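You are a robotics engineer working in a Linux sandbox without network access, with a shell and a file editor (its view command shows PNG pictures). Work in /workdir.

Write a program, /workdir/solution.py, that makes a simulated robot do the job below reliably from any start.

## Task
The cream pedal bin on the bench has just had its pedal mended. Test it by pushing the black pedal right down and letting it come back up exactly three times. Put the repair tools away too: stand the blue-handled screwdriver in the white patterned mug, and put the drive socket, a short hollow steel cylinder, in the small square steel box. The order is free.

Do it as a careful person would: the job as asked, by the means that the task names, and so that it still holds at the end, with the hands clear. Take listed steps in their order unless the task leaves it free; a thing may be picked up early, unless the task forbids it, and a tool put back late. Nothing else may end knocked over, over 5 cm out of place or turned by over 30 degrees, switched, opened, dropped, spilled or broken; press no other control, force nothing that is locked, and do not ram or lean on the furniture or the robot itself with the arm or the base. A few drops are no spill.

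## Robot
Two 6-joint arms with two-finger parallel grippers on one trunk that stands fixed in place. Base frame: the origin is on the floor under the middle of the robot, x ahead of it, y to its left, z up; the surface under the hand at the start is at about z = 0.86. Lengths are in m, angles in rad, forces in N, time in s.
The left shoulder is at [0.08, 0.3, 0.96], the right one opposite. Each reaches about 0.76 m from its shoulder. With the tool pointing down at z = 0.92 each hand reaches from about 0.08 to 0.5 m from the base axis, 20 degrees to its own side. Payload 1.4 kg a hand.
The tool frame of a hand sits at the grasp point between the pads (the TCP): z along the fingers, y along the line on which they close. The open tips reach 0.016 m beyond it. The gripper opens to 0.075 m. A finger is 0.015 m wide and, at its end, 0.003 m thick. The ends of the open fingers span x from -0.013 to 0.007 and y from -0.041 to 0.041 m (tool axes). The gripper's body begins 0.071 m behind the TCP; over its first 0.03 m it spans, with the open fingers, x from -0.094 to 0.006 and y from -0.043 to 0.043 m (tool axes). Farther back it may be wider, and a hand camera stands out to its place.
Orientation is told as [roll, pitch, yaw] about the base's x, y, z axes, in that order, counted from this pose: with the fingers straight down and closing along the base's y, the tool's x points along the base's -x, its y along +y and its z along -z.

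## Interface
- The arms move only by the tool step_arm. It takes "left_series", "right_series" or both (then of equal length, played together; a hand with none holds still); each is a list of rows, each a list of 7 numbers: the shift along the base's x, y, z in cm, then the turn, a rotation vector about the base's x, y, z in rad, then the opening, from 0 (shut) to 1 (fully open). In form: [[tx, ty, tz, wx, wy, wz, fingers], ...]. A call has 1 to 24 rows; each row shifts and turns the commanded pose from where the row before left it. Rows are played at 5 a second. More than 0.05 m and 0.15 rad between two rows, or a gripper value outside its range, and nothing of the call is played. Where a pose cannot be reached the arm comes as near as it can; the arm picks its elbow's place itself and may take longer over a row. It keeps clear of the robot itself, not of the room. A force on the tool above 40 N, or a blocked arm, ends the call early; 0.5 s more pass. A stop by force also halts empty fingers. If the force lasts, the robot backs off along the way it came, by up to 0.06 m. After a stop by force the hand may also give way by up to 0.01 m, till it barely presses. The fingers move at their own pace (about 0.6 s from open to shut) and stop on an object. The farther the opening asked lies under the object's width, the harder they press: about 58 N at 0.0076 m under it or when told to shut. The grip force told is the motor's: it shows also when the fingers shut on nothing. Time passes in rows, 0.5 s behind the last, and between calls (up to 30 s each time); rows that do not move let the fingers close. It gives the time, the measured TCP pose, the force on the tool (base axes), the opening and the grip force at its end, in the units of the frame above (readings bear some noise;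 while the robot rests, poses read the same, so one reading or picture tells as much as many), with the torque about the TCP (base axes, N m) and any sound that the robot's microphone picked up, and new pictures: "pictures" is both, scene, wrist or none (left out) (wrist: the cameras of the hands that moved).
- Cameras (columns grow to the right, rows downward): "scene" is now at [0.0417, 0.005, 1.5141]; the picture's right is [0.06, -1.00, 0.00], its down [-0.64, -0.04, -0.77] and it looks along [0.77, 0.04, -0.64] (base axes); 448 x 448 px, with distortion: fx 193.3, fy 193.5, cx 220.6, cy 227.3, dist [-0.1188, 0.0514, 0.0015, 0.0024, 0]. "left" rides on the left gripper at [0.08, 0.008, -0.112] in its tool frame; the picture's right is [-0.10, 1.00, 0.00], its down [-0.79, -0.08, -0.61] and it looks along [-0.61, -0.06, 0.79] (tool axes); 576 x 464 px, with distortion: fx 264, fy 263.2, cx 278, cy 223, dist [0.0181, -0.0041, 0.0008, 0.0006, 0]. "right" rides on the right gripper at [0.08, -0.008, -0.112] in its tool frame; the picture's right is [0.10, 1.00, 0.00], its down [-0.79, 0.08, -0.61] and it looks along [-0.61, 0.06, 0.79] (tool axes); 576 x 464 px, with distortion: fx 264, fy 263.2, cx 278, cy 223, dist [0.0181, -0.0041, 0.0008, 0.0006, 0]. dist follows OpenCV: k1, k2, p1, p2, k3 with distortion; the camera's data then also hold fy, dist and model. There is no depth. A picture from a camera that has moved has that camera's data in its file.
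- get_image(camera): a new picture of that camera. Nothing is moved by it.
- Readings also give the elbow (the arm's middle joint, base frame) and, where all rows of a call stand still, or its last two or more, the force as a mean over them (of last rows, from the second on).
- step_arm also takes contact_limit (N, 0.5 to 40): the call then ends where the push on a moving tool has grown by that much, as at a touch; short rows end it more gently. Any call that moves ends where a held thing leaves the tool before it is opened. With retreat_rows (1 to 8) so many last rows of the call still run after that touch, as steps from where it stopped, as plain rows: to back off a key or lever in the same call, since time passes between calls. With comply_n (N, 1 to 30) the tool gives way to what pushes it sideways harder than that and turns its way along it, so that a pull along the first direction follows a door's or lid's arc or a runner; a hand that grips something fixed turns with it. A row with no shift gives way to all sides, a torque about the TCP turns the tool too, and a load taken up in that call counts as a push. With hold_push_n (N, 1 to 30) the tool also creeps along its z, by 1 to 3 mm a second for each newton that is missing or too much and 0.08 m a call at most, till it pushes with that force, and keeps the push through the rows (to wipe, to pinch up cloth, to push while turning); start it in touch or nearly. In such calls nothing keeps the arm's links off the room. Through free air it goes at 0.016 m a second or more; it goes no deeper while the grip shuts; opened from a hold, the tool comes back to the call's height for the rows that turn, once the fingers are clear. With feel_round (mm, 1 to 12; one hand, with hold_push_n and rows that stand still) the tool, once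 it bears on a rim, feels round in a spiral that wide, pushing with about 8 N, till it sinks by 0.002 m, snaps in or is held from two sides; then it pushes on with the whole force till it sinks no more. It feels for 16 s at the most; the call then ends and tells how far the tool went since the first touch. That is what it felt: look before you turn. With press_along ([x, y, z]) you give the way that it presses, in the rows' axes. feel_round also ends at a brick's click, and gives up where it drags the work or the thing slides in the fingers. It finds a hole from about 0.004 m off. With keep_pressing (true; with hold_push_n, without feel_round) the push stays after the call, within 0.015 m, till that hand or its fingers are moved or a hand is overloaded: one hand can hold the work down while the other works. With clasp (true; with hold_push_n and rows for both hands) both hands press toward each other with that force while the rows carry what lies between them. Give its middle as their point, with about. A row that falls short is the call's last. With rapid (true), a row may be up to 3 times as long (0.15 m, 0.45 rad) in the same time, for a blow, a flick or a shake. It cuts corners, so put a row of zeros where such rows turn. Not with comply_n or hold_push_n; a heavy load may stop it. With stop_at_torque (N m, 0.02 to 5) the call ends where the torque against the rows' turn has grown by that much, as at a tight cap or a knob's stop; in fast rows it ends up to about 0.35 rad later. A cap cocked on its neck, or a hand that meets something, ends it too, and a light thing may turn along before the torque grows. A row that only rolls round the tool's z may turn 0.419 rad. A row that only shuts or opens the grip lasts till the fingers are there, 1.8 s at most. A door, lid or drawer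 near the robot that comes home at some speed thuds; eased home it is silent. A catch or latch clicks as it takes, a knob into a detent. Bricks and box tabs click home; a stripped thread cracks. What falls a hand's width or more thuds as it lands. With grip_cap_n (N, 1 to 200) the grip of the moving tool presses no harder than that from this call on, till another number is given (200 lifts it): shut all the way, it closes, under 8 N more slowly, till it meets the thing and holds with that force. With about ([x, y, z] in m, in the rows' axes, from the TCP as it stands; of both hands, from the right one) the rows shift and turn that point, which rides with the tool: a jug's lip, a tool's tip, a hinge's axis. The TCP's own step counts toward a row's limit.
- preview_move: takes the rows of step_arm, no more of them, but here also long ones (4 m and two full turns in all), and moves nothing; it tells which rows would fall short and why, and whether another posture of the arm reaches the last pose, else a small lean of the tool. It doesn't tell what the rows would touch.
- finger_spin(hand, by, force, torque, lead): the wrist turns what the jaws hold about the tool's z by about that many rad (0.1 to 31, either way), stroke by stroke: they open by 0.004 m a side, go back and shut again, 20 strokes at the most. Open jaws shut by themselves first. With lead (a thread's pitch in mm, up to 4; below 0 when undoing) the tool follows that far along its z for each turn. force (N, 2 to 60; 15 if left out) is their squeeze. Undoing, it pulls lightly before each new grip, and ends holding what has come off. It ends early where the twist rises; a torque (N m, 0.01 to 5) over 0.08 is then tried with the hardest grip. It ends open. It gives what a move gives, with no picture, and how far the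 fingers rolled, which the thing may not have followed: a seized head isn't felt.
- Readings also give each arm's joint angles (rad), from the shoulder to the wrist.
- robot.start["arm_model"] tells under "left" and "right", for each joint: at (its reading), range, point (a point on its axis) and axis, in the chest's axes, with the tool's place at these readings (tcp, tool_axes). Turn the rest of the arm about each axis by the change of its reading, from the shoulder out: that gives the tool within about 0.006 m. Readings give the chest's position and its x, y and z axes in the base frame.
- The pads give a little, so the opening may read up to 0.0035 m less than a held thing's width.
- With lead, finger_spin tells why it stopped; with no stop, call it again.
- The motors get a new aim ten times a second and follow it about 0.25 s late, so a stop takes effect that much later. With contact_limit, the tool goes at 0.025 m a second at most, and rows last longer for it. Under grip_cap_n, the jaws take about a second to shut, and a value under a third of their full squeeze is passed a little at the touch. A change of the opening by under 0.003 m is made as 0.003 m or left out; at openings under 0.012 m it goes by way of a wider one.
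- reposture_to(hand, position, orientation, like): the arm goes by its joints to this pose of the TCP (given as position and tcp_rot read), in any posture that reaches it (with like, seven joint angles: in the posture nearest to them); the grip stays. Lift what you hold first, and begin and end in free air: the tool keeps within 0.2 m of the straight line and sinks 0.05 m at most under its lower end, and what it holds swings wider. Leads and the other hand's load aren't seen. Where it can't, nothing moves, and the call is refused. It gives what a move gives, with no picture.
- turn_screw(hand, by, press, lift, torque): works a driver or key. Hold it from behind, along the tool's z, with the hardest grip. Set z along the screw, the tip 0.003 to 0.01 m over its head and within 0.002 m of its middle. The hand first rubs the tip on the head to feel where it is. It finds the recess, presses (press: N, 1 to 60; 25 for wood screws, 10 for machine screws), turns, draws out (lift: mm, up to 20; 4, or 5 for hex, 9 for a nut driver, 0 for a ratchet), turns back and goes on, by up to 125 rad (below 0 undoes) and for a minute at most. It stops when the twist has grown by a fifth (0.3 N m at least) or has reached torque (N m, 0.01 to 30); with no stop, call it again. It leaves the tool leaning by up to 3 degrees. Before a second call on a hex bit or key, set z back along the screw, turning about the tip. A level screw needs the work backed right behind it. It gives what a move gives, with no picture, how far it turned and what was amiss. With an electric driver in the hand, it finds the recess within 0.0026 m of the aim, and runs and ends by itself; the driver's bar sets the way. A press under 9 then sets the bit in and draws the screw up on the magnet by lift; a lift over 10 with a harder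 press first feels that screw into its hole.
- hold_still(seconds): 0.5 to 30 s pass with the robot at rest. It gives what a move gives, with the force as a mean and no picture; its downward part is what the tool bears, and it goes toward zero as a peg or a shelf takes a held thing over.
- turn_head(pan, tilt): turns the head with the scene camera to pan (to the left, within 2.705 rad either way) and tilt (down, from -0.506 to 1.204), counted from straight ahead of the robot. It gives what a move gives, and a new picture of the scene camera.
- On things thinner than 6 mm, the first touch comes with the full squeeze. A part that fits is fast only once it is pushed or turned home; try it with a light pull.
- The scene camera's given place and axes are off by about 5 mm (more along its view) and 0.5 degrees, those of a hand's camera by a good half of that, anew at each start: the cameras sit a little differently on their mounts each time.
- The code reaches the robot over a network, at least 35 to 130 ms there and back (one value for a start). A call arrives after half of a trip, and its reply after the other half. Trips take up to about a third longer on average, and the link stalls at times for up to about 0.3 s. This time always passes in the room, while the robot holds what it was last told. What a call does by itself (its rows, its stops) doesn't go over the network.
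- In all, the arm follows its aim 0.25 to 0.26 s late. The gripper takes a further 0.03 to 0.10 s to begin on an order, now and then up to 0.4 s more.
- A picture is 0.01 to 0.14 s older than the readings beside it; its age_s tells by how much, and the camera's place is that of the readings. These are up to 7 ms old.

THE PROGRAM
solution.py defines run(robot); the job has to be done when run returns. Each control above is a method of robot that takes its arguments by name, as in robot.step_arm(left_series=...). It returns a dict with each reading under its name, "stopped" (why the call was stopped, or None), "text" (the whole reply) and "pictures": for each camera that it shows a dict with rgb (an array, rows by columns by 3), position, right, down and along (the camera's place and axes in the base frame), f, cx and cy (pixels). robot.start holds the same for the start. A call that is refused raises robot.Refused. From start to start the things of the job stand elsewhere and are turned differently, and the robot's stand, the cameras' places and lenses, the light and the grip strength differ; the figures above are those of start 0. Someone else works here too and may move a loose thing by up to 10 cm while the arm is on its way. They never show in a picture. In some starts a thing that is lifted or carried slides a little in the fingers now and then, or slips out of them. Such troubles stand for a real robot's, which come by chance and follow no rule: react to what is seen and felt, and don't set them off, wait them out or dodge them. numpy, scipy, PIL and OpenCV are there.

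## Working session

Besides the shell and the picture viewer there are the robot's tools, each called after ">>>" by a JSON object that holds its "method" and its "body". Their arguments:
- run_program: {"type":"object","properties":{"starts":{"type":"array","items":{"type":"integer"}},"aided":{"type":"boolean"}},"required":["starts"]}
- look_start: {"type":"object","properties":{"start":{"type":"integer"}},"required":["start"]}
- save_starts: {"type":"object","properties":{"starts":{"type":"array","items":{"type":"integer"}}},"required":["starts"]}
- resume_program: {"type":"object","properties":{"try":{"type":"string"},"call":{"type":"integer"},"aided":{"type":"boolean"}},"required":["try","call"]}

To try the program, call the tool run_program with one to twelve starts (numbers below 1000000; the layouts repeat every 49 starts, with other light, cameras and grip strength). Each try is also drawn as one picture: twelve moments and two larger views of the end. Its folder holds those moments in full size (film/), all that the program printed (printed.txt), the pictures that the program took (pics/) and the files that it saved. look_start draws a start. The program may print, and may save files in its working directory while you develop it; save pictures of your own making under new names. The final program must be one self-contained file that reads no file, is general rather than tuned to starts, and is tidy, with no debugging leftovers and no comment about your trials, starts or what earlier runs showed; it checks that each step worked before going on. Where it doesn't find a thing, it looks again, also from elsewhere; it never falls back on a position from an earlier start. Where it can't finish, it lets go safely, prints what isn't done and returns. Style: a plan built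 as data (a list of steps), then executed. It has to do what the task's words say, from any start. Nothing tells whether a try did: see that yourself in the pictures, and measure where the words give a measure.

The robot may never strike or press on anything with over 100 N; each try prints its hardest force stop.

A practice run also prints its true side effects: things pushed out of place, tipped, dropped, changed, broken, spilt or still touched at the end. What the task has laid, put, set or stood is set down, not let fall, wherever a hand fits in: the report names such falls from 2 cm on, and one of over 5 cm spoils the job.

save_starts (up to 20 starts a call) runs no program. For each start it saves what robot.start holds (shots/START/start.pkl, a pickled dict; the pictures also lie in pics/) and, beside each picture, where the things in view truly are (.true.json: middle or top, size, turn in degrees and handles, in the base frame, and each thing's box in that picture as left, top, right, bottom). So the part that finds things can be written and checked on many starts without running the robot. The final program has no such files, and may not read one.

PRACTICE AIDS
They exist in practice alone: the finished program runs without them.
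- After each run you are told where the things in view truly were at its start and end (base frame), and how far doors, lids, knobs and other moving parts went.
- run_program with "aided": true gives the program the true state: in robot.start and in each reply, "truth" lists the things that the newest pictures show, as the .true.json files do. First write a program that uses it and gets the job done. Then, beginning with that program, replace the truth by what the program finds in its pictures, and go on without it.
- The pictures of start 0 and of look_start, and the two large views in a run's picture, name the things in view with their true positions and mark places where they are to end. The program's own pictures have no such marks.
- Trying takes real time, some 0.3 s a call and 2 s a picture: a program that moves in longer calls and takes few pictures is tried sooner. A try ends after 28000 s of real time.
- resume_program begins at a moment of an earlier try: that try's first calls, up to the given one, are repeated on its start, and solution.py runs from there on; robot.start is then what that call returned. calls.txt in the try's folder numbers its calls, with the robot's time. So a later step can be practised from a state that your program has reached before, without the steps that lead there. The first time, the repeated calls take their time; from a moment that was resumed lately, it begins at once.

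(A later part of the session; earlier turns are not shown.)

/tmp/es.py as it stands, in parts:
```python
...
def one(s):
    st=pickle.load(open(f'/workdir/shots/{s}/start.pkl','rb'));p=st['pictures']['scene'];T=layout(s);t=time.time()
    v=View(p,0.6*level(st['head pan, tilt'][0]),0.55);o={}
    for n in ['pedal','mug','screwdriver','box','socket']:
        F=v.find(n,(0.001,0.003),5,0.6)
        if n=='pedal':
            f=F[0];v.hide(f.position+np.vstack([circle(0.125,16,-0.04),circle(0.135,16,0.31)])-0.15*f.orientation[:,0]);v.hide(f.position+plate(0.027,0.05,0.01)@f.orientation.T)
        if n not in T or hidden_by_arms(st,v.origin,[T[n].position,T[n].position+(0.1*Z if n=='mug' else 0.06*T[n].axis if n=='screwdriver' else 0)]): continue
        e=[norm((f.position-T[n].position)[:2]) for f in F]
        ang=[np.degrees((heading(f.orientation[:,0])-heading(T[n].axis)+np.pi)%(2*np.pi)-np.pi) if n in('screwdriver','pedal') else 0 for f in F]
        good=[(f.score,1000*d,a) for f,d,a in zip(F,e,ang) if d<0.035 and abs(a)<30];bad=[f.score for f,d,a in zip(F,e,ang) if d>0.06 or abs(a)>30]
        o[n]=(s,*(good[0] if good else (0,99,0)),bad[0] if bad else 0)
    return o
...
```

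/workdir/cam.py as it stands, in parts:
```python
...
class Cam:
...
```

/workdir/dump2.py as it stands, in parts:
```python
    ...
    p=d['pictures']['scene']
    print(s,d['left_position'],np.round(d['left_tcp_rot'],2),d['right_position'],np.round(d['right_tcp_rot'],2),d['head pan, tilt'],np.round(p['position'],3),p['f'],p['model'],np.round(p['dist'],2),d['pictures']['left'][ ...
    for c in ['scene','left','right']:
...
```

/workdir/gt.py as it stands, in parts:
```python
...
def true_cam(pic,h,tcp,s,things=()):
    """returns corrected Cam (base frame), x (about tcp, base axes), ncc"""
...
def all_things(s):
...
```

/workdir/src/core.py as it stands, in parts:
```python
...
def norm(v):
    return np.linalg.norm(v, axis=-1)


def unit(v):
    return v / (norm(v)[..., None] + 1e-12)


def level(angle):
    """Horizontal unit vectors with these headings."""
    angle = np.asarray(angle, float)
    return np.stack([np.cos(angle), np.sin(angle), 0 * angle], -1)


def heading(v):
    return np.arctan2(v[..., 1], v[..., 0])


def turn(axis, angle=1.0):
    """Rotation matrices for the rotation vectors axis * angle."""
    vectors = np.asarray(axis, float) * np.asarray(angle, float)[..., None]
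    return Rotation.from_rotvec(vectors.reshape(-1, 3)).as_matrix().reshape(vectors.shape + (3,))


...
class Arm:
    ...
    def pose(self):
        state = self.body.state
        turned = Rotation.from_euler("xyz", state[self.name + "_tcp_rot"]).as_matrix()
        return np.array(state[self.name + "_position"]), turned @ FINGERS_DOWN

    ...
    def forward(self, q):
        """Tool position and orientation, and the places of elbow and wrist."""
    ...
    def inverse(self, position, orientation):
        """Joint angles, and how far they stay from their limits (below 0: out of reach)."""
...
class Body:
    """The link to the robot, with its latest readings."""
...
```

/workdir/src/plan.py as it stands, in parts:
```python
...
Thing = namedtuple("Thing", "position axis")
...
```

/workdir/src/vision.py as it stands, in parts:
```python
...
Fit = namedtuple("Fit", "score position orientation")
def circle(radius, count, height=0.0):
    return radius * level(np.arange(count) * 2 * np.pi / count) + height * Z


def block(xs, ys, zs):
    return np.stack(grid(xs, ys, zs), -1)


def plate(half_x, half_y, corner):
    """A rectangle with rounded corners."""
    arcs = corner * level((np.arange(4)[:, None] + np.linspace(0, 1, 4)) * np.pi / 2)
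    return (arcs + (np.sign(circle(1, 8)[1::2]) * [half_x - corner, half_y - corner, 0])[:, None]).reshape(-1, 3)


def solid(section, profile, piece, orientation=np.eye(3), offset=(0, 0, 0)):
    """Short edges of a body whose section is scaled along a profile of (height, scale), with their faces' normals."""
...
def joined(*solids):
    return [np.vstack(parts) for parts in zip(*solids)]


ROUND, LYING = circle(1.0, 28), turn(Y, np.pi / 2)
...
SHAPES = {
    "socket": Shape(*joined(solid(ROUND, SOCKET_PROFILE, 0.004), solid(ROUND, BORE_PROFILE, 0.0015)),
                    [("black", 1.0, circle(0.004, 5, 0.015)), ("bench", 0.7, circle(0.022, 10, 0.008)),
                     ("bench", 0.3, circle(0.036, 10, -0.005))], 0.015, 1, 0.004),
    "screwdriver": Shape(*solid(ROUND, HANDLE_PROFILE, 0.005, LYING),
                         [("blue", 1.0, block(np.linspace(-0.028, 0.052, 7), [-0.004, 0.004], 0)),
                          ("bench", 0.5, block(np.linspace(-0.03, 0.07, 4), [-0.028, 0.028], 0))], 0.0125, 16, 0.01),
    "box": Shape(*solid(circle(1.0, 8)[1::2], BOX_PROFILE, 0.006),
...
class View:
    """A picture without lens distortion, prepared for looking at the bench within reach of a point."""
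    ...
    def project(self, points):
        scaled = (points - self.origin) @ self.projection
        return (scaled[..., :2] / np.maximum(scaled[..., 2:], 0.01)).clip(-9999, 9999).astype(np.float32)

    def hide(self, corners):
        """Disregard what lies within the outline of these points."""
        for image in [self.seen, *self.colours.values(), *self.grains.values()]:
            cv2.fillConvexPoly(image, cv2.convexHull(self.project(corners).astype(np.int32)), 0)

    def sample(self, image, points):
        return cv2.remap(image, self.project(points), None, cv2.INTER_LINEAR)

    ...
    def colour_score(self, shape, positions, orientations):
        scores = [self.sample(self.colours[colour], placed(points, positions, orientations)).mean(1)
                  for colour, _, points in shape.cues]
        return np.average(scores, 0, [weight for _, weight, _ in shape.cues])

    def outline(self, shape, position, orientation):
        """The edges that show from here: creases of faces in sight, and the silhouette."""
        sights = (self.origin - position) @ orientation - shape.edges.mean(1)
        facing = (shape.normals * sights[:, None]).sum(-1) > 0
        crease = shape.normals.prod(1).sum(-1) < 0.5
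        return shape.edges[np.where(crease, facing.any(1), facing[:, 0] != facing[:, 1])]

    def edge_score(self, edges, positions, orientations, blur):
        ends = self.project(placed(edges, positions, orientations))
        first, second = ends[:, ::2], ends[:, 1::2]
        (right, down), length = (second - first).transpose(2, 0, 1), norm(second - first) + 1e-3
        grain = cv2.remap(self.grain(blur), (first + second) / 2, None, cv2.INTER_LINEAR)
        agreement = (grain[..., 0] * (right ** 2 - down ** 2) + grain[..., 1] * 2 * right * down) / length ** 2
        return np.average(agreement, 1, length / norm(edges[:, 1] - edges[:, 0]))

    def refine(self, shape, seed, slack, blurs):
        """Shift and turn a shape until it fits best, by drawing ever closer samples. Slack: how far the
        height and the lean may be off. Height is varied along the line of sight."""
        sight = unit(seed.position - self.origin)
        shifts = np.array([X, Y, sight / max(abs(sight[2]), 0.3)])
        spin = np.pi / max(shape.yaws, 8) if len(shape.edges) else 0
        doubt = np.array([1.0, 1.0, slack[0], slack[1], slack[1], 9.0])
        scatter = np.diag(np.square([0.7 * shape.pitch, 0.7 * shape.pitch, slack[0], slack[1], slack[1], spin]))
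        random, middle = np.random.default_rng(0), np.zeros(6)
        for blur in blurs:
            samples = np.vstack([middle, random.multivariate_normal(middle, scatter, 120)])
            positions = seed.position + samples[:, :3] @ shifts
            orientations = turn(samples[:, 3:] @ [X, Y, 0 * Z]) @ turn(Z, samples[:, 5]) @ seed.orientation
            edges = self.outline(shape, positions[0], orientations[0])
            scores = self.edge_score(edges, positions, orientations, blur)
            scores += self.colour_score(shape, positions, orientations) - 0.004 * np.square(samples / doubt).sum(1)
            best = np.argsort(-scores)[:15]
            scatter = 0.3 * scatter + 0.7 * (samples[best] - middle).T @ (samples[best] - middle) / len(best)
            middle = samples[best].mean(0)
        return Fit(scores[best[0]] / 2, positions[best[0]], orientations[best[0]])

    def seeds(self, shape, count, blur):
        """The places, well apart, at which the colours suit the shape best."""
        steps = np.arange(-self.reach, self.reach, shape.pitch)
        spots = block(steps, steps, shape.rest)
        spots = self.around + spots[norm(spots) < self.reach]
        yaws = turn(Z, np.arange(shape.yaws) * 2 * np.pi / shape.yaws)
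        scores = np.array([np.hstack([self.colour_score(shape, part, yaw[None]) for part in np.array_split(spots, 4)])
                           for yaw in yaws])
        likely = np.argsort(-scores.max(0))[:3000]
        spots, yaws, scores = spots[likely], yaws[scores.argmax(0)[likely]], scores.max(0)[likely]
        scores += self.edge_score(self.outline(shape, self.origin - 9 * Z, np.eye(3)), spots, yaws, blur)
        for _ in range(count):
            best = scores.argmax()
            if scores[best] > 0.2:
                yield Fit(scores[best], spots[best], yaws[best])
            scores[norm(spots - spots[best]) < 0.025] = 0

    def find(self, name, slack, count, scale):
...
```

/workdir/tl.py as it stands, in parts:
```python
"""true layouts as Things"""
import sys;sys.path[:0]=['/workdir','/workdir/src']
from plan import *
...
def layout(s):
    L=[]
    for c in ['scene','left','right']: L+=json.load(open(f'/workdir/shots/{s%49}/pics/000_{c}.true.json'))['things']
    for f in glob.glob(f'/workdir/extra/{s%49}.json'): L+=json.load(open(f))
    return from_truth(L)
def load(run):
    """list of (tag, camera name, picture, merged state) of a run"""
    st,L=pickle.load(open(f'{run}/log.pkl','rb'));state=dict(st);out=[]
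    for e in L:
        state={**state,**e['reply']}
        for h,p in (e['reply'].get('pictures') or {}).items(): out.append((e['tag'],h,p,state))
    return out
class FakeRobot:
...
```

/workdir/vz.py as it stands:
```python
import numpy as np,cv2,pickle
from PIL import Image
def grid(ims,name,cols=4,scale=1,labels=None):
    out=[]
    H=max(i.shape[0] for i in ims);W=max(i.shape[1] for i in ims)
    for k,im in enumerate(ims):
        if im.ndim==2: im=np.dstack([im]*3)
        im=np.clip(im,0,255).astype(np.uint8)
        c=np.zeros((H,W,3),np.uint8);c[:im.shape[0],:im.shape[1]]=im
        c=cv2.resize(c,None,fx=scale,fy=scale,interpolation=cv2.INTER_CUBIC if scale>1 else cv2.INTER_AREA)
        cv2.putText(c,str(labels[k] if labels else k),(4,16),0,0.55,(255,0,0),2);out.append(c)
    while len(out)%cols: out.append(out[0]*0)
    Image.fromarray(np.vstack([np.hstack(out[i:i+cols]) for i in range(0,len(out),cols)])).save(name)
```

```bash
cd /workdir && cat >> tl.py <<'E'
def draw(v,name,fit,im,col=(255,0,0),k=1):
    from vision import SHAPES
    E=v.outline(SHAPES[name],fit.position,fit.orientation)
    for a,b in (v.project(fit.position+E@fit.orientation.T)+0.5)*k-0.5: cv2.line(im,tuple((a*16).astype(int).tolist()),tuple((b*16).astype(int).tolist()),col,1,cv2.LINE_AA,4)
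def straight(p,k=1):
    h,w=p['rgb'].shape[:2];K=np.array([[p['f'],0,p['cx']],[0,p['fy'],p['cy']],[0,0,1]])
    m=cv2.initUndistortRectifyMap(K,np.array(p['dist'],float),None,K+np.outer([30,30,0],Z),(w+60,h+60),cv2.CV_32FC1)
    return cv2.resize(cv2.remap(p['rgb'],*m,cv2.INTER_LINEAR),None,fx=k,fy=k,interpolation=cv2.INTER_CUBIC)
E
cat > /tmp/v.py <<'E'
import sys,pickle;sys.path[:0]=['/workdir']
from vz import grid as vgrid
from tl import *
from vision import *
ims=[];lab=[]
for s in [19,47,2,5,34,54]:
    st=pickle.load(open(f'/workdir/shots/{s}/start.pkl','rb'));p=st['pictures']['scene'];T=layout(s)
    v=View(p,0.6*level(st['head pan, tilt'][0]),0.55);im=straight(p,2)
    for n,c in zip(['pedal','mug','box','socket'],[(255,255,0),(255,0,0),(0,255,0),(0,255,255)]):
        F=v.find(n,(0.001,0.003),5,0.6)
        if n=='pedal':
            f=F[0];v.hide(f.position+np.vstack([circle(0.125,16,-0.04),circle(0.135,16,0.31)])-0.15*f.orientation[:,0]);v.hide(f.position+plate(0.027,0.05,0.01)@f.orientation.T);continue
        for f in F[:3]:
            draw(v,n,f,im,c,2);u=v.project(f.position)*2;cv2.putText(im,f'{f.score:.2f}',(int(u[0])+10,int(u[1])+20),0,0.45,c,1)
    ims.append(im[280:760,100:940]);lab.append(s)
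vgrid(ims,'viz/m.png',2,1,lab)
E
python /tmp/v.py
```

```text
(no output)
```

View /workdir/viz/m.png

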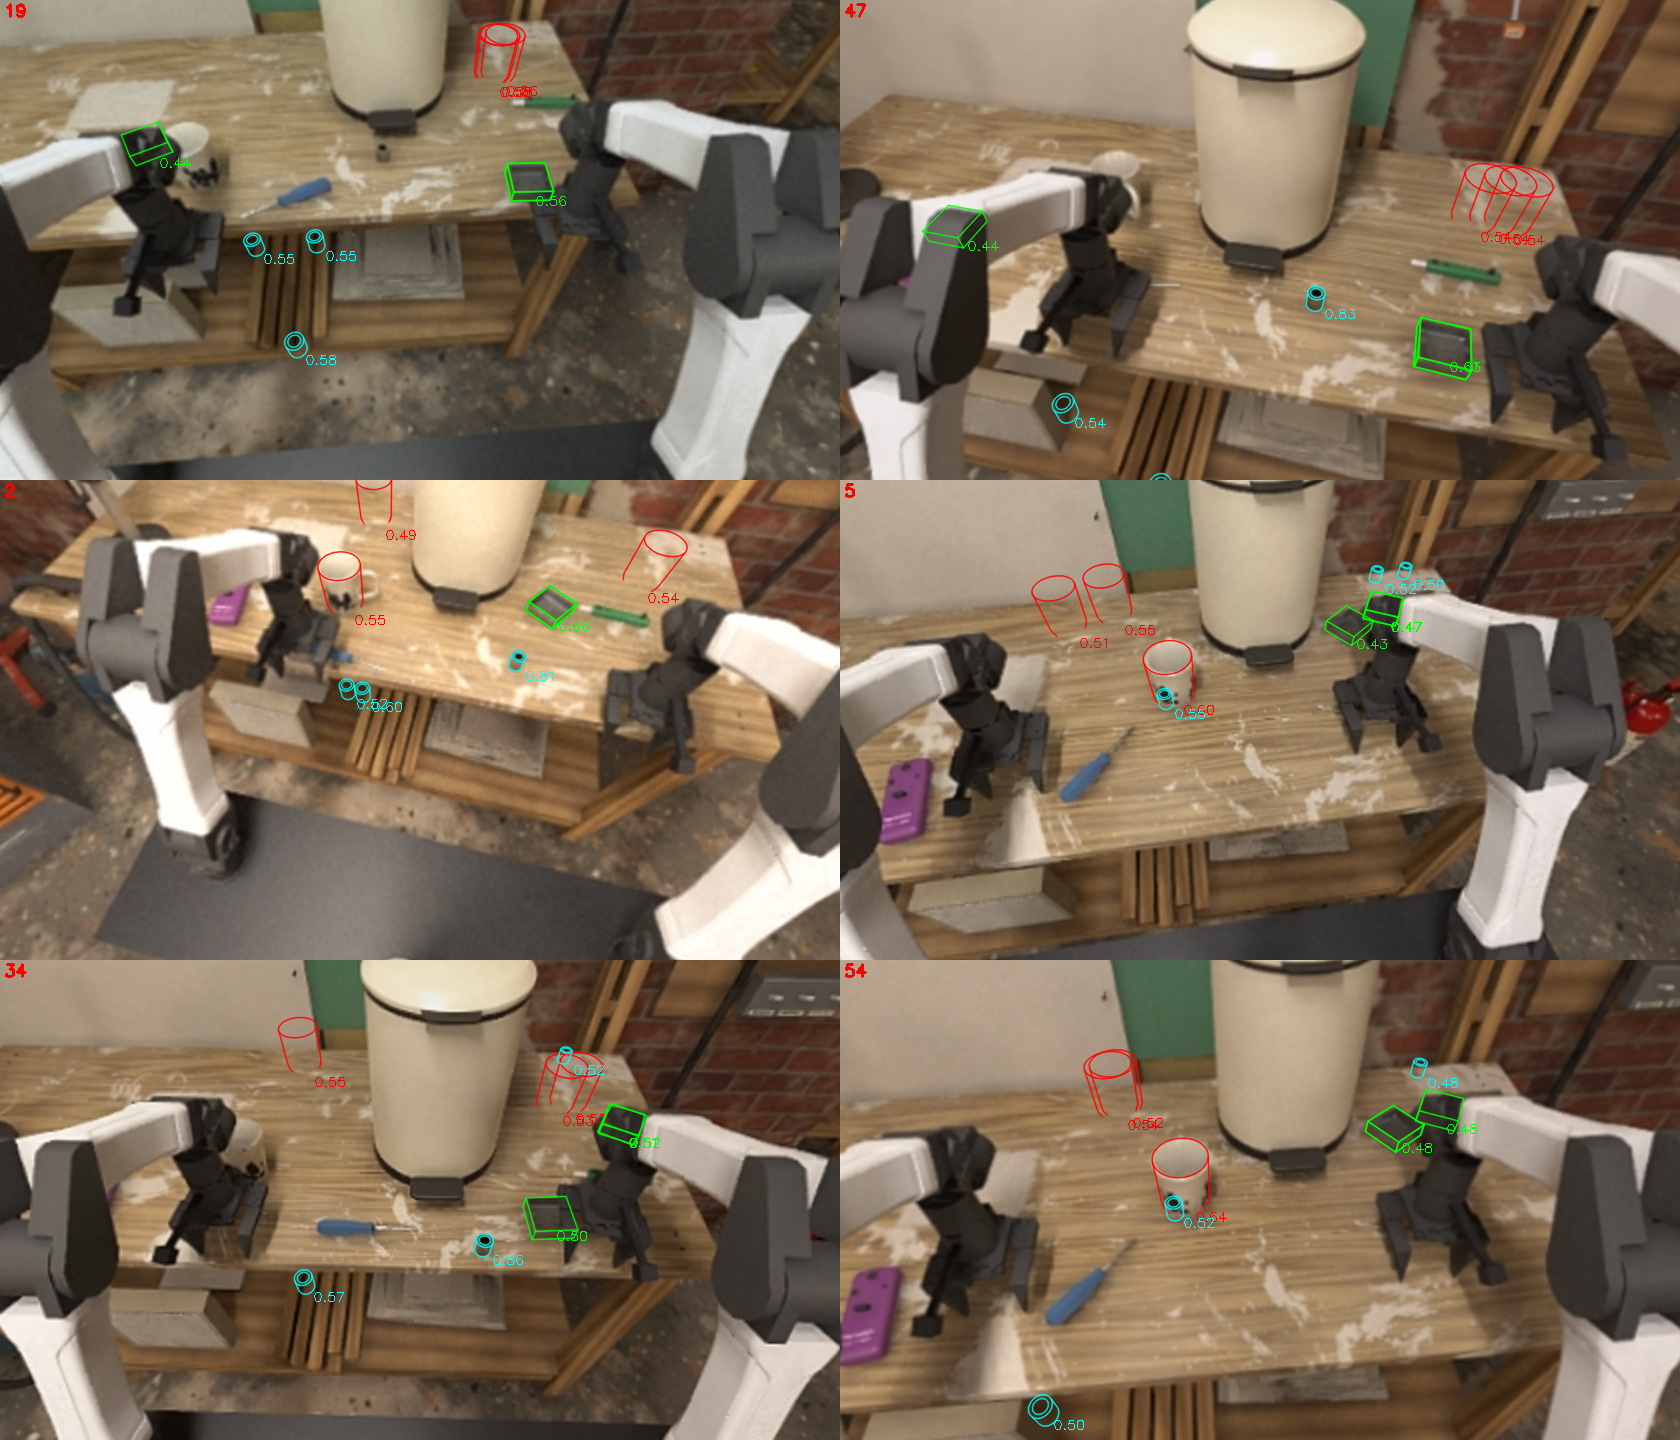

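```bash
cd /workdir && python - <<'E'
s=open('src/vision.py').read()
s=s.replace('''                          ("bench", 0.5, block(np.linspace(-0.03, 0.07, 4), [-0.028, 0.028], 0))], 0.0125, 16, 0.01),''','''                          ("bench", 0.5, block(np.linspace(-0.03, 0.07, 4), [-0.028, 0.028], 0)),
                          ("blue", 1.0, block([-0.021, -0.015], np.linspace(-0.024, 0.024, 13), 0)),
                          ("blue", -1.0, block([0.039, 0.045], np.linspace(-0.024, 0.024, 13), 0))], 0.0125, 16, 0.01),''')
s=s.replace('''            scores = self.edge_score(edges, positions, orientations, blur)
            scores += self.colour_score(shape, positions, orientations) - 0.004 * np.square(samples / doubt).sum(1)
            best = np.argsort(-scores)[:15]''','''            sharp = self.edge_score(edges, positions, orientations, blur)
            coloured = self.colour_score(shape, positions, orientations)
            best = np.argsort(0.004 * np.square(samples / doubt).sum(1) - sharp - 0.5 * coloured)[:15]''')
s=s.replace("return Fit(scores[best[0]] / 2, positions[best[0]], orientations[best[0]])","return Fit(sharp[best[0]] * max(coloured[best[0]], 0), positions[best[0]], orientations[best[0]])")
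s=s.replace('''        spots = self.around + spots[norm(spots) < self.reach]
''','''        spots = self.around + spots[norm(spots) < self.reach]
        spots = spots[norm(np.abs(spots) - [0.06, 0.3, 0.96]) < 0.8]
''')
s=s.replace("scores += self.edge_score(self.outline","scores += 2 * self.edge_score(self.outline")
s+='''

BALL = unit(block([-1, 1], [-1, 0, 1], [-1, 0, 1]))


def hand_outline(arm):
    """Corners of the fingers and of the gripper's body, as far as the hand's own camera sees them."""
    position, orientation = arm.pose
    finger = np.vstack([block([-0.013, 0.006], [0, 0.003], 0.016), block([-0.06, 0.008], [0, 0.033], -0.06)])
    finger += arm.opening / 2 * Y
    body = block([-0.09, 0.01], [-0.058, 0.058], [-0.068, -0.13])
    return [position + corners @ orientation.T for corners in (finger, finger * [1, -1, 1], body)]


def arm_outline(arm):
    position, orientation = arm.pose
    _, _, elbow, wrist = arm.forward(arm.inverse(position, orientation)[0])
    hand = position + BODY_SPHERES[:, :3] @ orientation.T
    parts = [([arm.base, elbow], 0.055), ([elbow, wrist], 0.05), ([wrist, hand[7]], 0.045), (hand[:8], 0.03), (hand[8:], 0.02)]
    return [(np.array(centres)[:, None] + radius * BALL).reshape(-1, 3) for centres, radius in parts] + hand_outline(arm)[:2]


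def front_edge(view, pedal):
    """How far in front of the pedal the lit top of the bench ends."""
    forths = np.arange(0.08, 0.5, 0.005)
    spots = pedal.position * [1, 1, 0] + block(forths, np.linspace(-0.4, 0.4, 40), TABLE) @ turn(Z, heading(pedal.axis)).T
    spots = spots.reshape(len(forths), -1, 3)
    light, seen = view.sample(view.tones, spots)[..., 0], view.sample(view.seen, spots) > 0.9
    ended = ((light > -0.25) & seen).sum(1) < 0.25 * seen.sum(1)
    return forths[np.argmax(ended)] if ended.any() else forths[-1]
'''
open('src/vision.py','w').write(s)
s=open('/tmp/es.py').read()
s=s.replace("0.55);o={}","0.55,[c for a in Body(FakeRobot(st)).arms for c in arm_outline(a)]);o={}")
s=s.replace("@f.orientation.T)\n","@f.orientation.T)\n            fe=front_edge(v,Thing(f.position,f.orientation[:,0]));v.hide(f.position+block([fe,fe+0.35],[-0.7,0.7],-0.044)@f.orientation.T);o['edge']=(s,fe,0,0,max((t.position-f.position)@f.orientation[:,0] for t in T.values()))\n")
open('/tmp/es.py','w').write(s)
E
OMP_NUM_THREADS=1 python /tmp/es.py; python - <<'E'
import sys;sys.path[:0]=['/workdir']
from tl import *
D={}
for s in range(49):
    for n,t in layout(s).items(): D.setdefault(n,[]).append(norm(np.abs(t.position)-[0.06,0.3,0.96]))
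for n in D: print(n,len(D[n]),np.min(D[n]).round(2),np.max(D[n]).round(2))
E
```

```text
socket 47 good [0.38 0.57 0.66] bad [0.14 0.22 0.28] err [ 7.31 17.  ] ang 0.0 worst [(31, 0.136), (40, 0.222), (19, 0.31), (15, 0.404), (25, 0.411), (7, 0.413)]
screwdriver 48 good [0.28 0.41 0.56] bad [0.32 0.38 0.41] err [ 7.94 24.69] ang 3.4 worst [(12, 0.011), (30, 0.042), (21, 0.048), (26, 0.066), (22, 0.067), (18, 0.09)]
mug 50 good [0.07 0.23 0.3 ] bad [0.14 0.17 0.2 ] err [10.79 27.4 ] ang 0.0 worst [(19, -0.005), (51, 0.049), (2, 0.055), (14, 0.061), (20, 0.073), (18, 0.086)]
pedal 60 good [0.44 0.48 0.51] bad [0.   0.2  0.29] err [ 7.4  21.63] ang 1.4 worst [(26, 0.216), (17, 0.268), (34, 0.284), (51, 0.289), (10, 0.297), (53, 0.301)]
edge 60 good [0.15 0.22 0.24] bad [0.17 0.23 0.27] err [0. 0.] ang 0.0 worst [(32, 0.029), (9, 0.03), (11, 0.032), (25, 0.035), (51, 0.042), (34, 0.042)]
box 38 good [0.   0.18 0.34] bad [0.05 0.08 0.17] err [ 7.85 99.  ] ang 0.0 worst [(41, -0.058), (34, 0.103), (44, 0.105), (5, 0.124), (39, 0.141), (40, 0.155)]
pedal 49 0.4 0.74
screwdriver 49 0.32 0.57
mug 49 0.49 0.72
socket 49 0.26 0.69
box 49 0.42 0.66
```

```bash
cd /workdir && cat > /tmp/ew.py <<'E'
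import sys,pickle,time;sys.path[:0]=['/workdir']
from vz import grid as vgrid
from tl import *
from vision import *
from cam import Cam
import gt
np.set_printoptions(precision=1,suppress=True,linewidth=150)
ims=[];lab=[]
for s in [26,27,19,32]:
  T=layout(s);G=gt.all_things(s).values()
  for tag,h,p,r in load(f'runs/016_start{s}'):
    name=tag.split()[0]
    if h=='scene': continue
    a=[a for a in Body(FakeRobot(r)).arms if a.name==h][0];t=time.time()
    v=View(p,T[name].position,0.13,hand_outline(a));F=v.find(name,(0.008,0.04),3,1.0);t=time.time()-t
    o=gt.true_cam(p,h,np.array(r[h+'_position']),s,G);c0=Cam(p);f=F[0]
    top={'mug':0.105}.get(name,0)
    if o:
        c=o[0];P=c.p+c.R@(c0.R.T@(f.position+top*f.orientation[:,2]-c0.p));up=c.R@c0.R.T@f.orientation[:,2]
        other=[g.score for g in F if norm(g.position-f.position)>0.02]
        print(s,f'{tag:17s} score {f.score:.2f} next {max(other,default=0):.2f} ncc {o[2]:.2f} err',(P-T[name].position-top*Z)*1000,'up',np.degrees(up[:2]),'read dz %.1f'%(1000*(f.position-T[name].position)[2]),'%.1fs'%t)
    im=straight(p);im[v.seen<0.5]//=2;im[v.seen<0.5,2]+=70;draw(v,name,f,im)
    ims.append(im[30:370,130:510]);lab.append(f'{s} {tag}')
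vgrid(ims[:16],'viz/m.png',4,1,lab[:16]);vgrid(ims[16:],'viz/m2.png',4,1,lab[16:])
E
python /tmp/ew.py
```

```text
26 socket far        score 0.66 next 0.14 ncc 0.66 err [ 0.1  0.8 -1.7] up [ 1.7 -0.9] read dz 1.9 0.5s
26 socket near       score 0.65 next 0.11 ncc 0.63 err [ 1.3  0.3 -2.5] up [ 2.1 -0.3] read dz 1.2 0.4s
26 box far           score 0.57 next 0.00 ncc 0.76 err [ 2.2  1.2 -5.2] up [ 1.2 -0.2] read dz -0.7 0.4s
26 screwdriver far   score 0.63 next 0.29 ncc 0.85 err [-1.3  0.9  0.7] up [ 0.3 -0.4] read dz 1.2 0.5s
26 screwdriver near  score 0.59 next 0.15 ncc 0.83 err [-1.1  1.3 -0.1] up [-0.1 -0.5] read dz 0.5 0.5s
26 mug               score 0.38 next 0.00 ncc 0.15 err [9.2 3.5 4.5] up [-3.8 -2.7] read dz 13.4 0.3s
26 pedal far         score 0.45 next 0.00 ncc 0.95 err [-0.9  1.2  1.8] up [ 2.5 -0.9] read dz 4.3 0.4s
26 pedal near        score 0.31 next 0.00 ncc 0.93 err [-1.7  1.5  4.9] up [3.1 1.3] read dz 6.4 0.4s
27 socket far        score 0.70 next 0.09 ncc 0.79 err [ 1.5 -0.3 -1.1] up [0.5 0.1] read dz -2.4 0.4s
27 socket near       score 0.69 next 0.09 ncc 0.79 err [ 0.2 -0.1  1. ] up [0.2 1.2] read dz -0.6 0.5s
27 box far           score 0.46 next 0.00 ncc 0.73 err [ 2.  -1.6 -2. ] up [0.8 0.6] read dz -2.0 0.4s
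27 screwdriver far   score 0.76 next 0.41 ncc 0.64 err [-0.7 -0.6  2.6] up [0.2 2.5] read dz 1.9 0.6s
27 screwdriver near  score 0.76 next 0.16 ncc 0.75 err [-2.  -1.6  4. ] up [1.7 2.5] read dz 2.7 0.6s
27 mug               score 0.39 next 0.09 ncc 0.55 err [17.5 -7.3 -4.1] up [-3.   2.6] read dz 0.1 0.3s
27 pedal far         score 0.42 next 0.00 ncc 0.90 err [2.1 0.7 1.1] up [ 1.8 -0.8] read dz -2.5 0.4s
27 pedal near        score 0.36 next 0.00 ncc 0.91 err [ 3.6  0.8 -2.7] up [ 2.8 -0.6] read dz -5.5 0.4s
19 socket far        score 0.59 next 0.37 ncc 0.85 err [ 0.1 -0.2  0.6] up [2.9 0.4] read dz 13.1 0.5s
19 socket near       score 0.52 next 0.41 ncc 0.90 err [ 63.1  41.7 -10.2] up [ 3.2 -3.3] read dz 5.7 0.4s
19 box far           score 0.48 next 0.25 ncc 0.80 err [ 3.9  3.1 -3.5] up [ 2.6 -2. ] read dz 7.8 0.4s
19 screwdriver far   score 0.60 next 0.21 ncc 0.86 err [ 0.2  1.2 -1.1] up [-1.6  1.5] read dz -7.6 0.5s
19 screwdriver near  score 0.32 next 0.22 ncc 0.87 err [ 5.7 -5.8 -7.6] up [-3.9 -0.7] read dz -14.5 0.5s
19 mug               score 0.30 next 0.15 ncc 0.79 err [ 0.1  0.3 -0.9] up [-1.5  1.9] read dz -3.1 0.2s
19 pedal far         score 0.43 next 0.16 ncc 0.65 err [-1.8  2.7  2. ] up [-0.6 -1.4] read dz 13.1 0.3s
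19 pedal near        score 0.30 next 0.20 ncc 0.15 err [ 19.7  -8.9 -17.1] up [ 4.  -0.7] read dz -16.5 0.3s
32 socket far        score 0.67 next 0.06 ncc 0.75 err [ 3.9  3.9 -9.8] up [2.4 0.8] read dz -0.9 0.6s
32 socket near       score 0.72 next 0.08 ncc 0.57 err [ 3.8  3.6 -6.7] up [ 0.6 -2. ] read dz -0.0 0.3s
32 box far           score 0.45 next 0.00 ncc 0.87 err [ 2.   2.5 -3.3] up [ 1.7 -1.3] read dz 2.3 0.3s
32 screwdriver far   score 0.73 next 0.11 ncc 0.90 err [0.7 0.4 0.7] up [-3.4 -2. ] read dz 1.1 0.4s
32 screwdriver near  score 0.66 next 0.27 ncc 0.72 err [ 1.7  0.7 -3. ] up [-2.6 -1.9] read dz -0.5 0.4s
32 mug               score 0.35 next 0.17 ncc 0.82 err [ 9.6  3.  -4.9] up [-2.9 -3.3] read dz -9.4 0.2s
32 pedal far         score 0.22 next 0.12 ncc 0.85 err [ 0.5  0.4 -1. ] up [-1.6 -0.7] read dz -2.3 0.3s
32 pedal near        score 0.17 next 0.12 ncc 0.86 err [ 0.4  1.1 -0.4] up [-1.7 -0.8] read dz -1.6 0.3s
```

View /workdir/viz/m2.png

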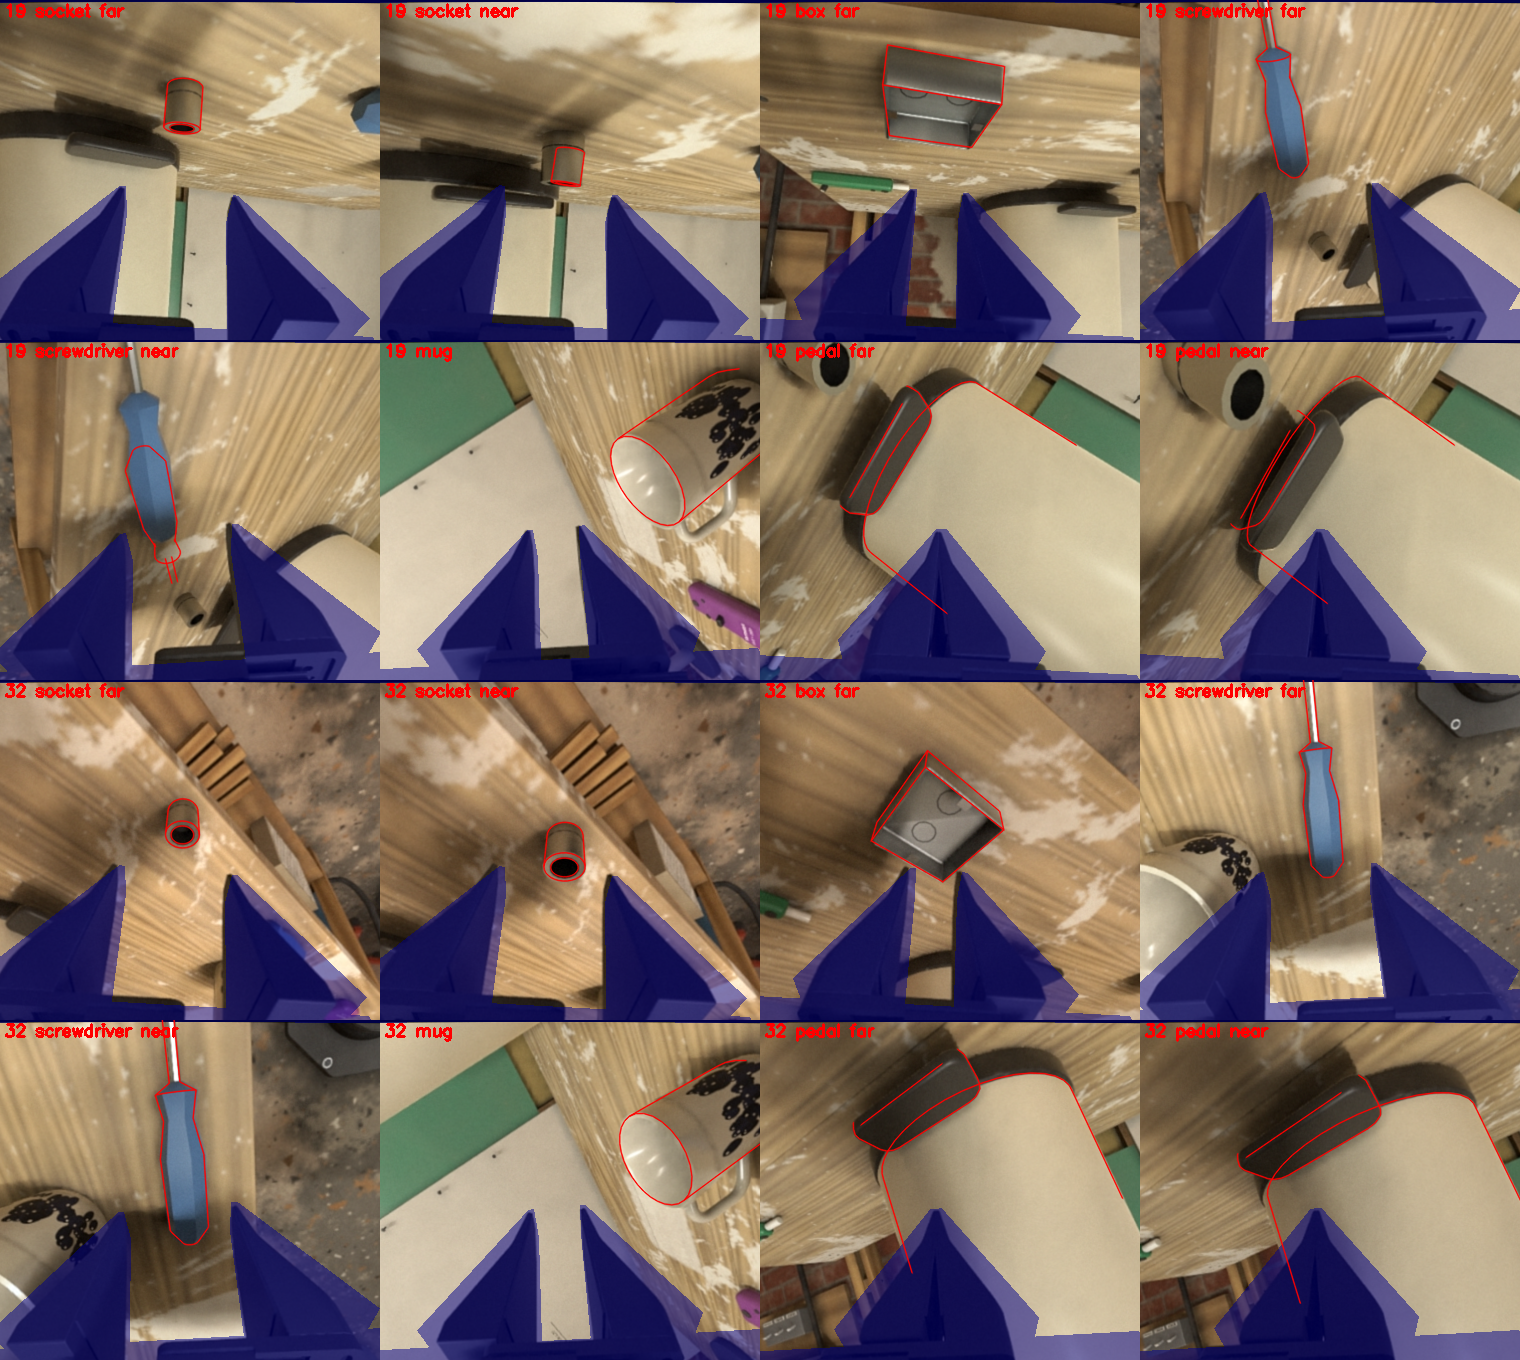

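```bash
cd /workdir && cat > /tmp/v.py <<'E'
import sys,pickle,time;sys.path[:0]=['/workdir']
from vz import grid as vgrid
from tl import *
from vision import *
ims=[];lab=[]
for s in [26,27,19,32]:
  T=layout(s)
  for tag,h,p,r in load(f'runs/016_start{s}'):
    name=tag.split()[0]
    if name!='mug': continue
    a=[a for a in Body(FakeRobot(r)).arms if a.name==h][0]
    v=View(p,T[name].position,0.13,hand_outline(a));f=v.find(name,(0.008,0.04),3,1.0)[0]
    u=(v.project(f.position+0.06*Z)*3.5).astype(int)
    im=straight(p,3.5);raw=im.copy();draw(v,name,f,im,k=3.5)
    ims.append(im[max(u[1]-320,0):u[1]+320,u[0]-400:u[0]+400]);lab.append(s)
vgrid(ims,'viz/m.png',2,1,lab)
for s in [19,32,27]:
  for c in ['scene','left','right']:
    for t in json.load(open(f'/workdir/shots/{s%49}/pics/000_{c}.true.json'))['things']:
        if 'mug' in t['name']: print(s,t)
E
python /tmp/v.py
```

```text
19 {'name': 'site mug', 'top': [0.647, 0.327, 0.866], 'size': [0.044, 0.044], 'yaw': 102.0}
19 {'name': 'patterned mug', 'centre': [0.643, 0.345, 0.913], 'size': [0.125, 0.086, 0.105], 'yaw': 102.0, 'tilt': 0, 'foot_top_z': [0.86, 0.965], 'handles': [[0.632, 0.399, 0.92]], 'box': [106, 173, 134, 208]}
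19 {'name': 'site mug', 'top': [0.647, 0.327, 0.866], 'size': [0.044, 0.044], 'yaw': 102.0}
19 {'name': 'patterned mug', 'centre': [0.643, 0.345, 0.913], 'size': [0.125, 0.086, 0.105], 'yaw': 102.0, 'tilt': 0, 'foot_top_z': [0.86, 0.965], 'handles': [[0.632, 0.399, 0.92]], 'box': [366, 406, 415, 467]}
19 {'name': 'site mug', 'top': [0.647, 0.327, 0.866], 'size': [0.044, 0.044], 'yaw': 102.0}
19 {'name': 'patterned mug', 'centre': [0.643, 0.345, 0.913], 'size': [0.125, 0.086, 0.105], 'yaw': 102.0, 'tilt': 0, 'foot_top_z': [0.86, 0.965], 'handles': [[0.632, 0.399, 0.92]]}
32 {'name': 'patterned mug', 'centre': [0.535, 0.294, 0.913], 'size': [0.125, 0.086, 0.105], 'yaw': 96.0, 'tilt': 0, 'foot_top_z': [0.86, 0.965], 'handles': [[0.53, 0.349, 0.92]], 'box': [157, 219, 187, 253]}
32 {'name': 'patterned mug', 'centre': [0.535, 0.294, 0.913], 'size': [0.125, 0.086, 0.105], 'yaw': 96.0, 'tilt': 0, 'foot_top_z': [0.86, 0.965], 'handles': [[0.53, 0.349, 0.92]], 'box': [252, 351, 281, 356]}
32 {'name': 'patterned mug', 'centre': [0.535, 0.294, 0.913], 'size': [0.125, 0.086, 0.105], 'yaw': 96.0, 'tilt': 0, 'foot_top_z': [0.86, 0.965], 'handles': [[0.53, 0.349, 0.92]]}
```

View /workdir/viz/m.png

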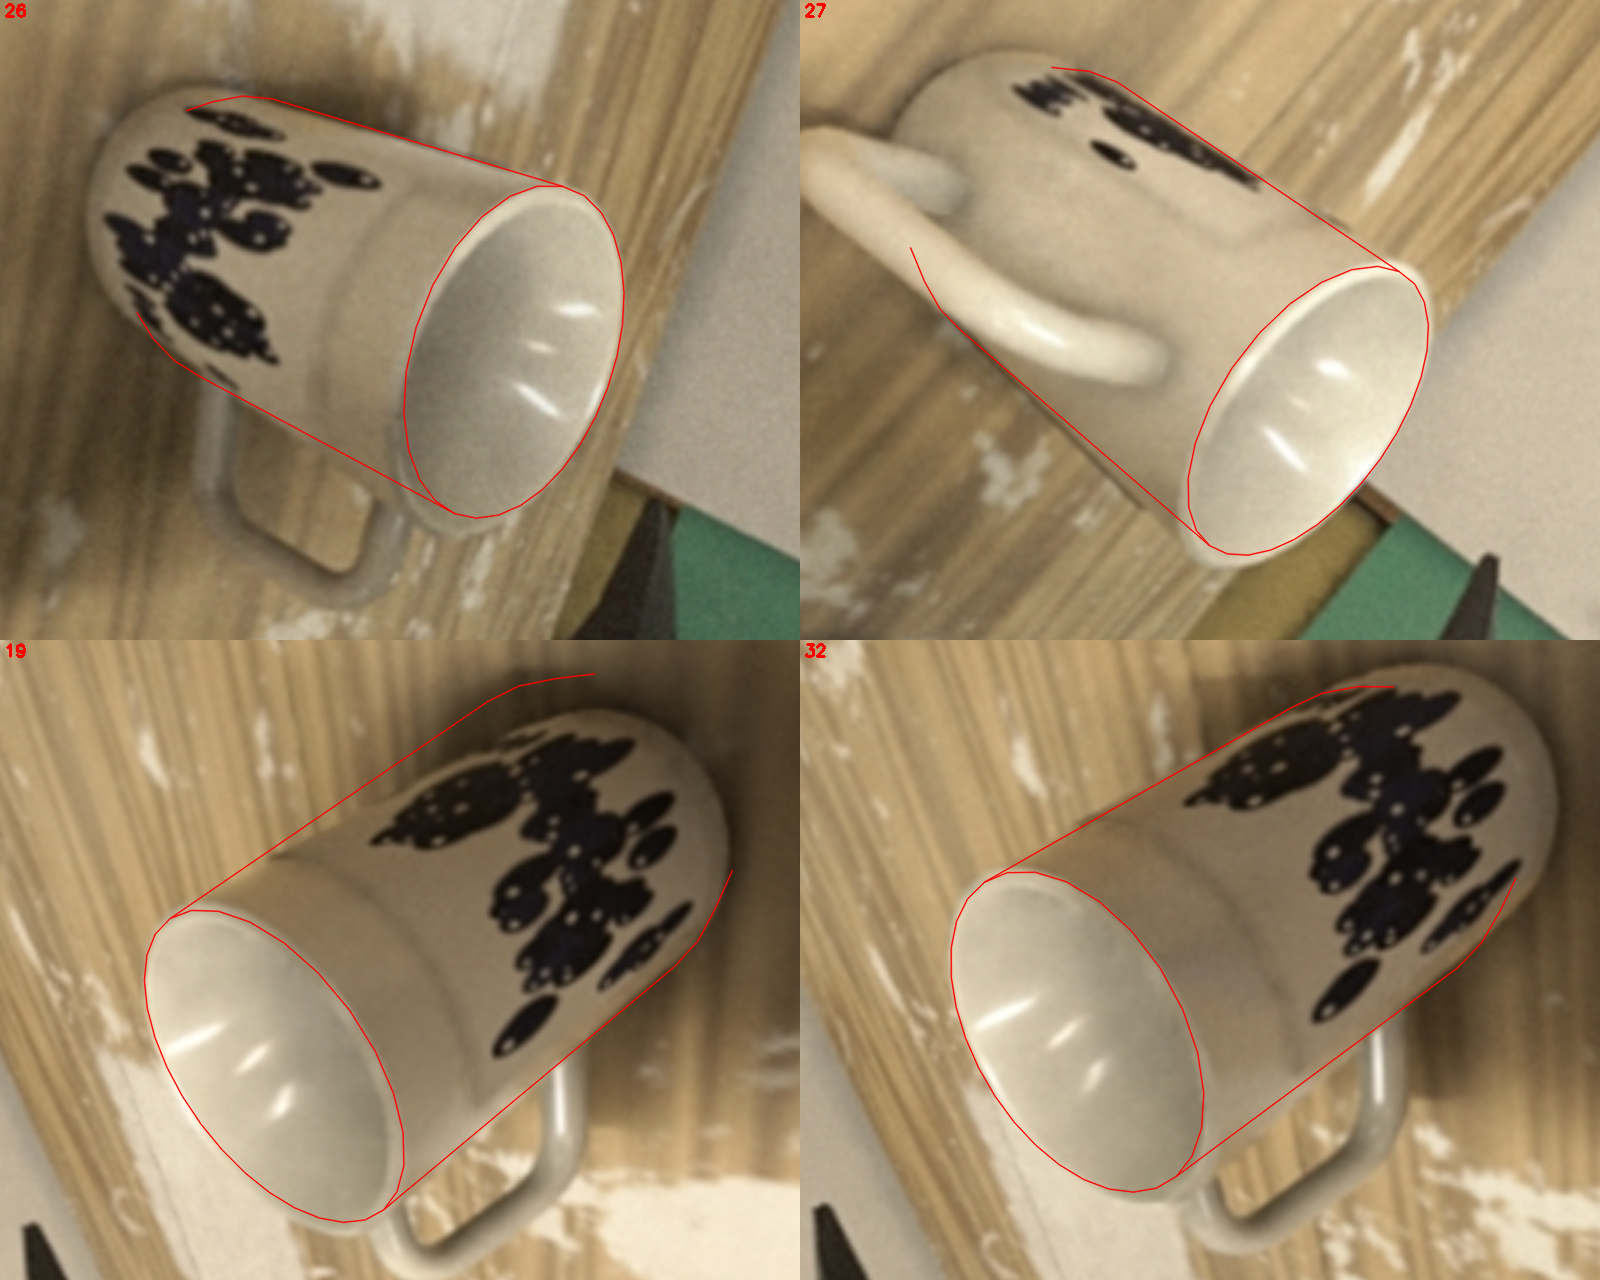

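```bash
cd /workdir && cat > /tmp/v.py <<'E'
import sys,pickle,time;sys.path[:0]=['/workdir']
from vz import grid as vgrid
from tl import *
from vision import *
import vision,gt
from cam import Cam
from scipy.optimize import minimize
np.set_printoptions(precision=4,suppress=True,linewidth=150)
V=[]
for s in [26,27,19,32]:
  T=layout(s)
  for tag,h,p,r in load(f'runs/016_start{s}'):
    if tag!='mug': continue
    a=[a for a in Body(FakeRobot(r)).arms if a.name==h][0]
    v=View(p,T[tag].position,0.13,hand_outline(a));V.append([v,v.find(tag,(0.008,0.04),3,1.0)[0],p,T[tag],gt.true_cam(p,h,np.array(r[h+'_position']),s,gt.all_things(s).values())])
def mk(x):
    r0,z0,r1,r2,ri,zi=x
    return SHAPES['mug']._replace(**dict(zip(['edges','normals'],joined(solid(ROUND,[(z0,r0-1e-4),(z0,r0),(0.03,r1),(0.1,r2)],0.009),solid(ROUND,[(0.1025,0.043),(0.103,0.043),(zi,ri),(zi-1e-4,ri)],0.009)))))
x=np.array([0.037,0.004,0.039,0.0405,0.0385,0.1035])
for it in range(4):
    S=mk(x)
    for e in V:
        F=[e[0].refine(S,e[1]._replace(position=e[1].position+np.random.normal(size=3)*0.002),(0.008,0.04),[2,2,2,1.4,1.4,1.4,1,1,1,1,1,1]) for k in range(4)]
        e[1]=max(F,key=lambda f:f.score)
    def cost(d):
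        S=mk(x+d*0.001)
        return -sum(v.edge_score(v.outline(S,f.position,f.orientation),f.position[None],f.orientation[None],1.4)[0] for v,f,*_ in V)
    x=x+0.001*minimize(cost,np.zeros(6),method='Powell',bounds=[(-2,2)]*6,options=dict(maxfev=200)).x
    print(x,[round(e[1].score,2) for e in V])
ims=[];vision.SHAPES['mug']=S
for v,f,p,t,o in V:
    c=o[0];c0=Cam(p);P=c.p+c.R@(c0.R.T@(f.position+0.105*f.orientation[:,2]-c0.p));up=c.R@c0.R.T@f.orientation[:,2]
    print((P-t.position-0.105*Z)*1000,np.degrees(up[:2]))
    u=(v.project(f.position+0.06*Z)*2.5).astype(int)
    im=straight(p,2.5);draw(v,'mug',f,im,k=2.5)
    ims.append(im[max(u[1]-230,0):u[1]+230,u[0]-280:u[0]+280])
vgrid(ims,'viz/m.png',2,1)
E
python /tmp/v.py
```

```text
[0.036  0.0023 0.037  0.042  0.0405 0.1023] [np.float64(0.36), np.float64(0.38), np.float64(0.32), np.float64(0.31)]
[0.0354 0.0017 0.0364 0.0426 0.0422 0.1029] [np.float64(0.41), np.float64(0.42), np.float64(0.38), np.float64(0.38)]
[0.0345 0.0009 0.0359 0.0433 0.0437 0.1019] [np.float64(0.43), np.float64(0.45), np.float64(0.39), np.float64(0.4)]
[0.0343 0.0008 0.0357 0.0432 0.0443 0.1017] [np.float64(0.45), np.float64(0.44), np.float64(0.44), np.float64(0.43)]
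[ 3.8336 -4.1662 10.2322] [-1.1203 -3.8399]
[10.3381 -2.8548  2.2133] [-1.9275  1.1416]
[0.9725 1.0383 1.2365] [-1.4536 -1.5978]
[1.7582 0.6242 1.0324] [-1.3214 -1.5513]
```

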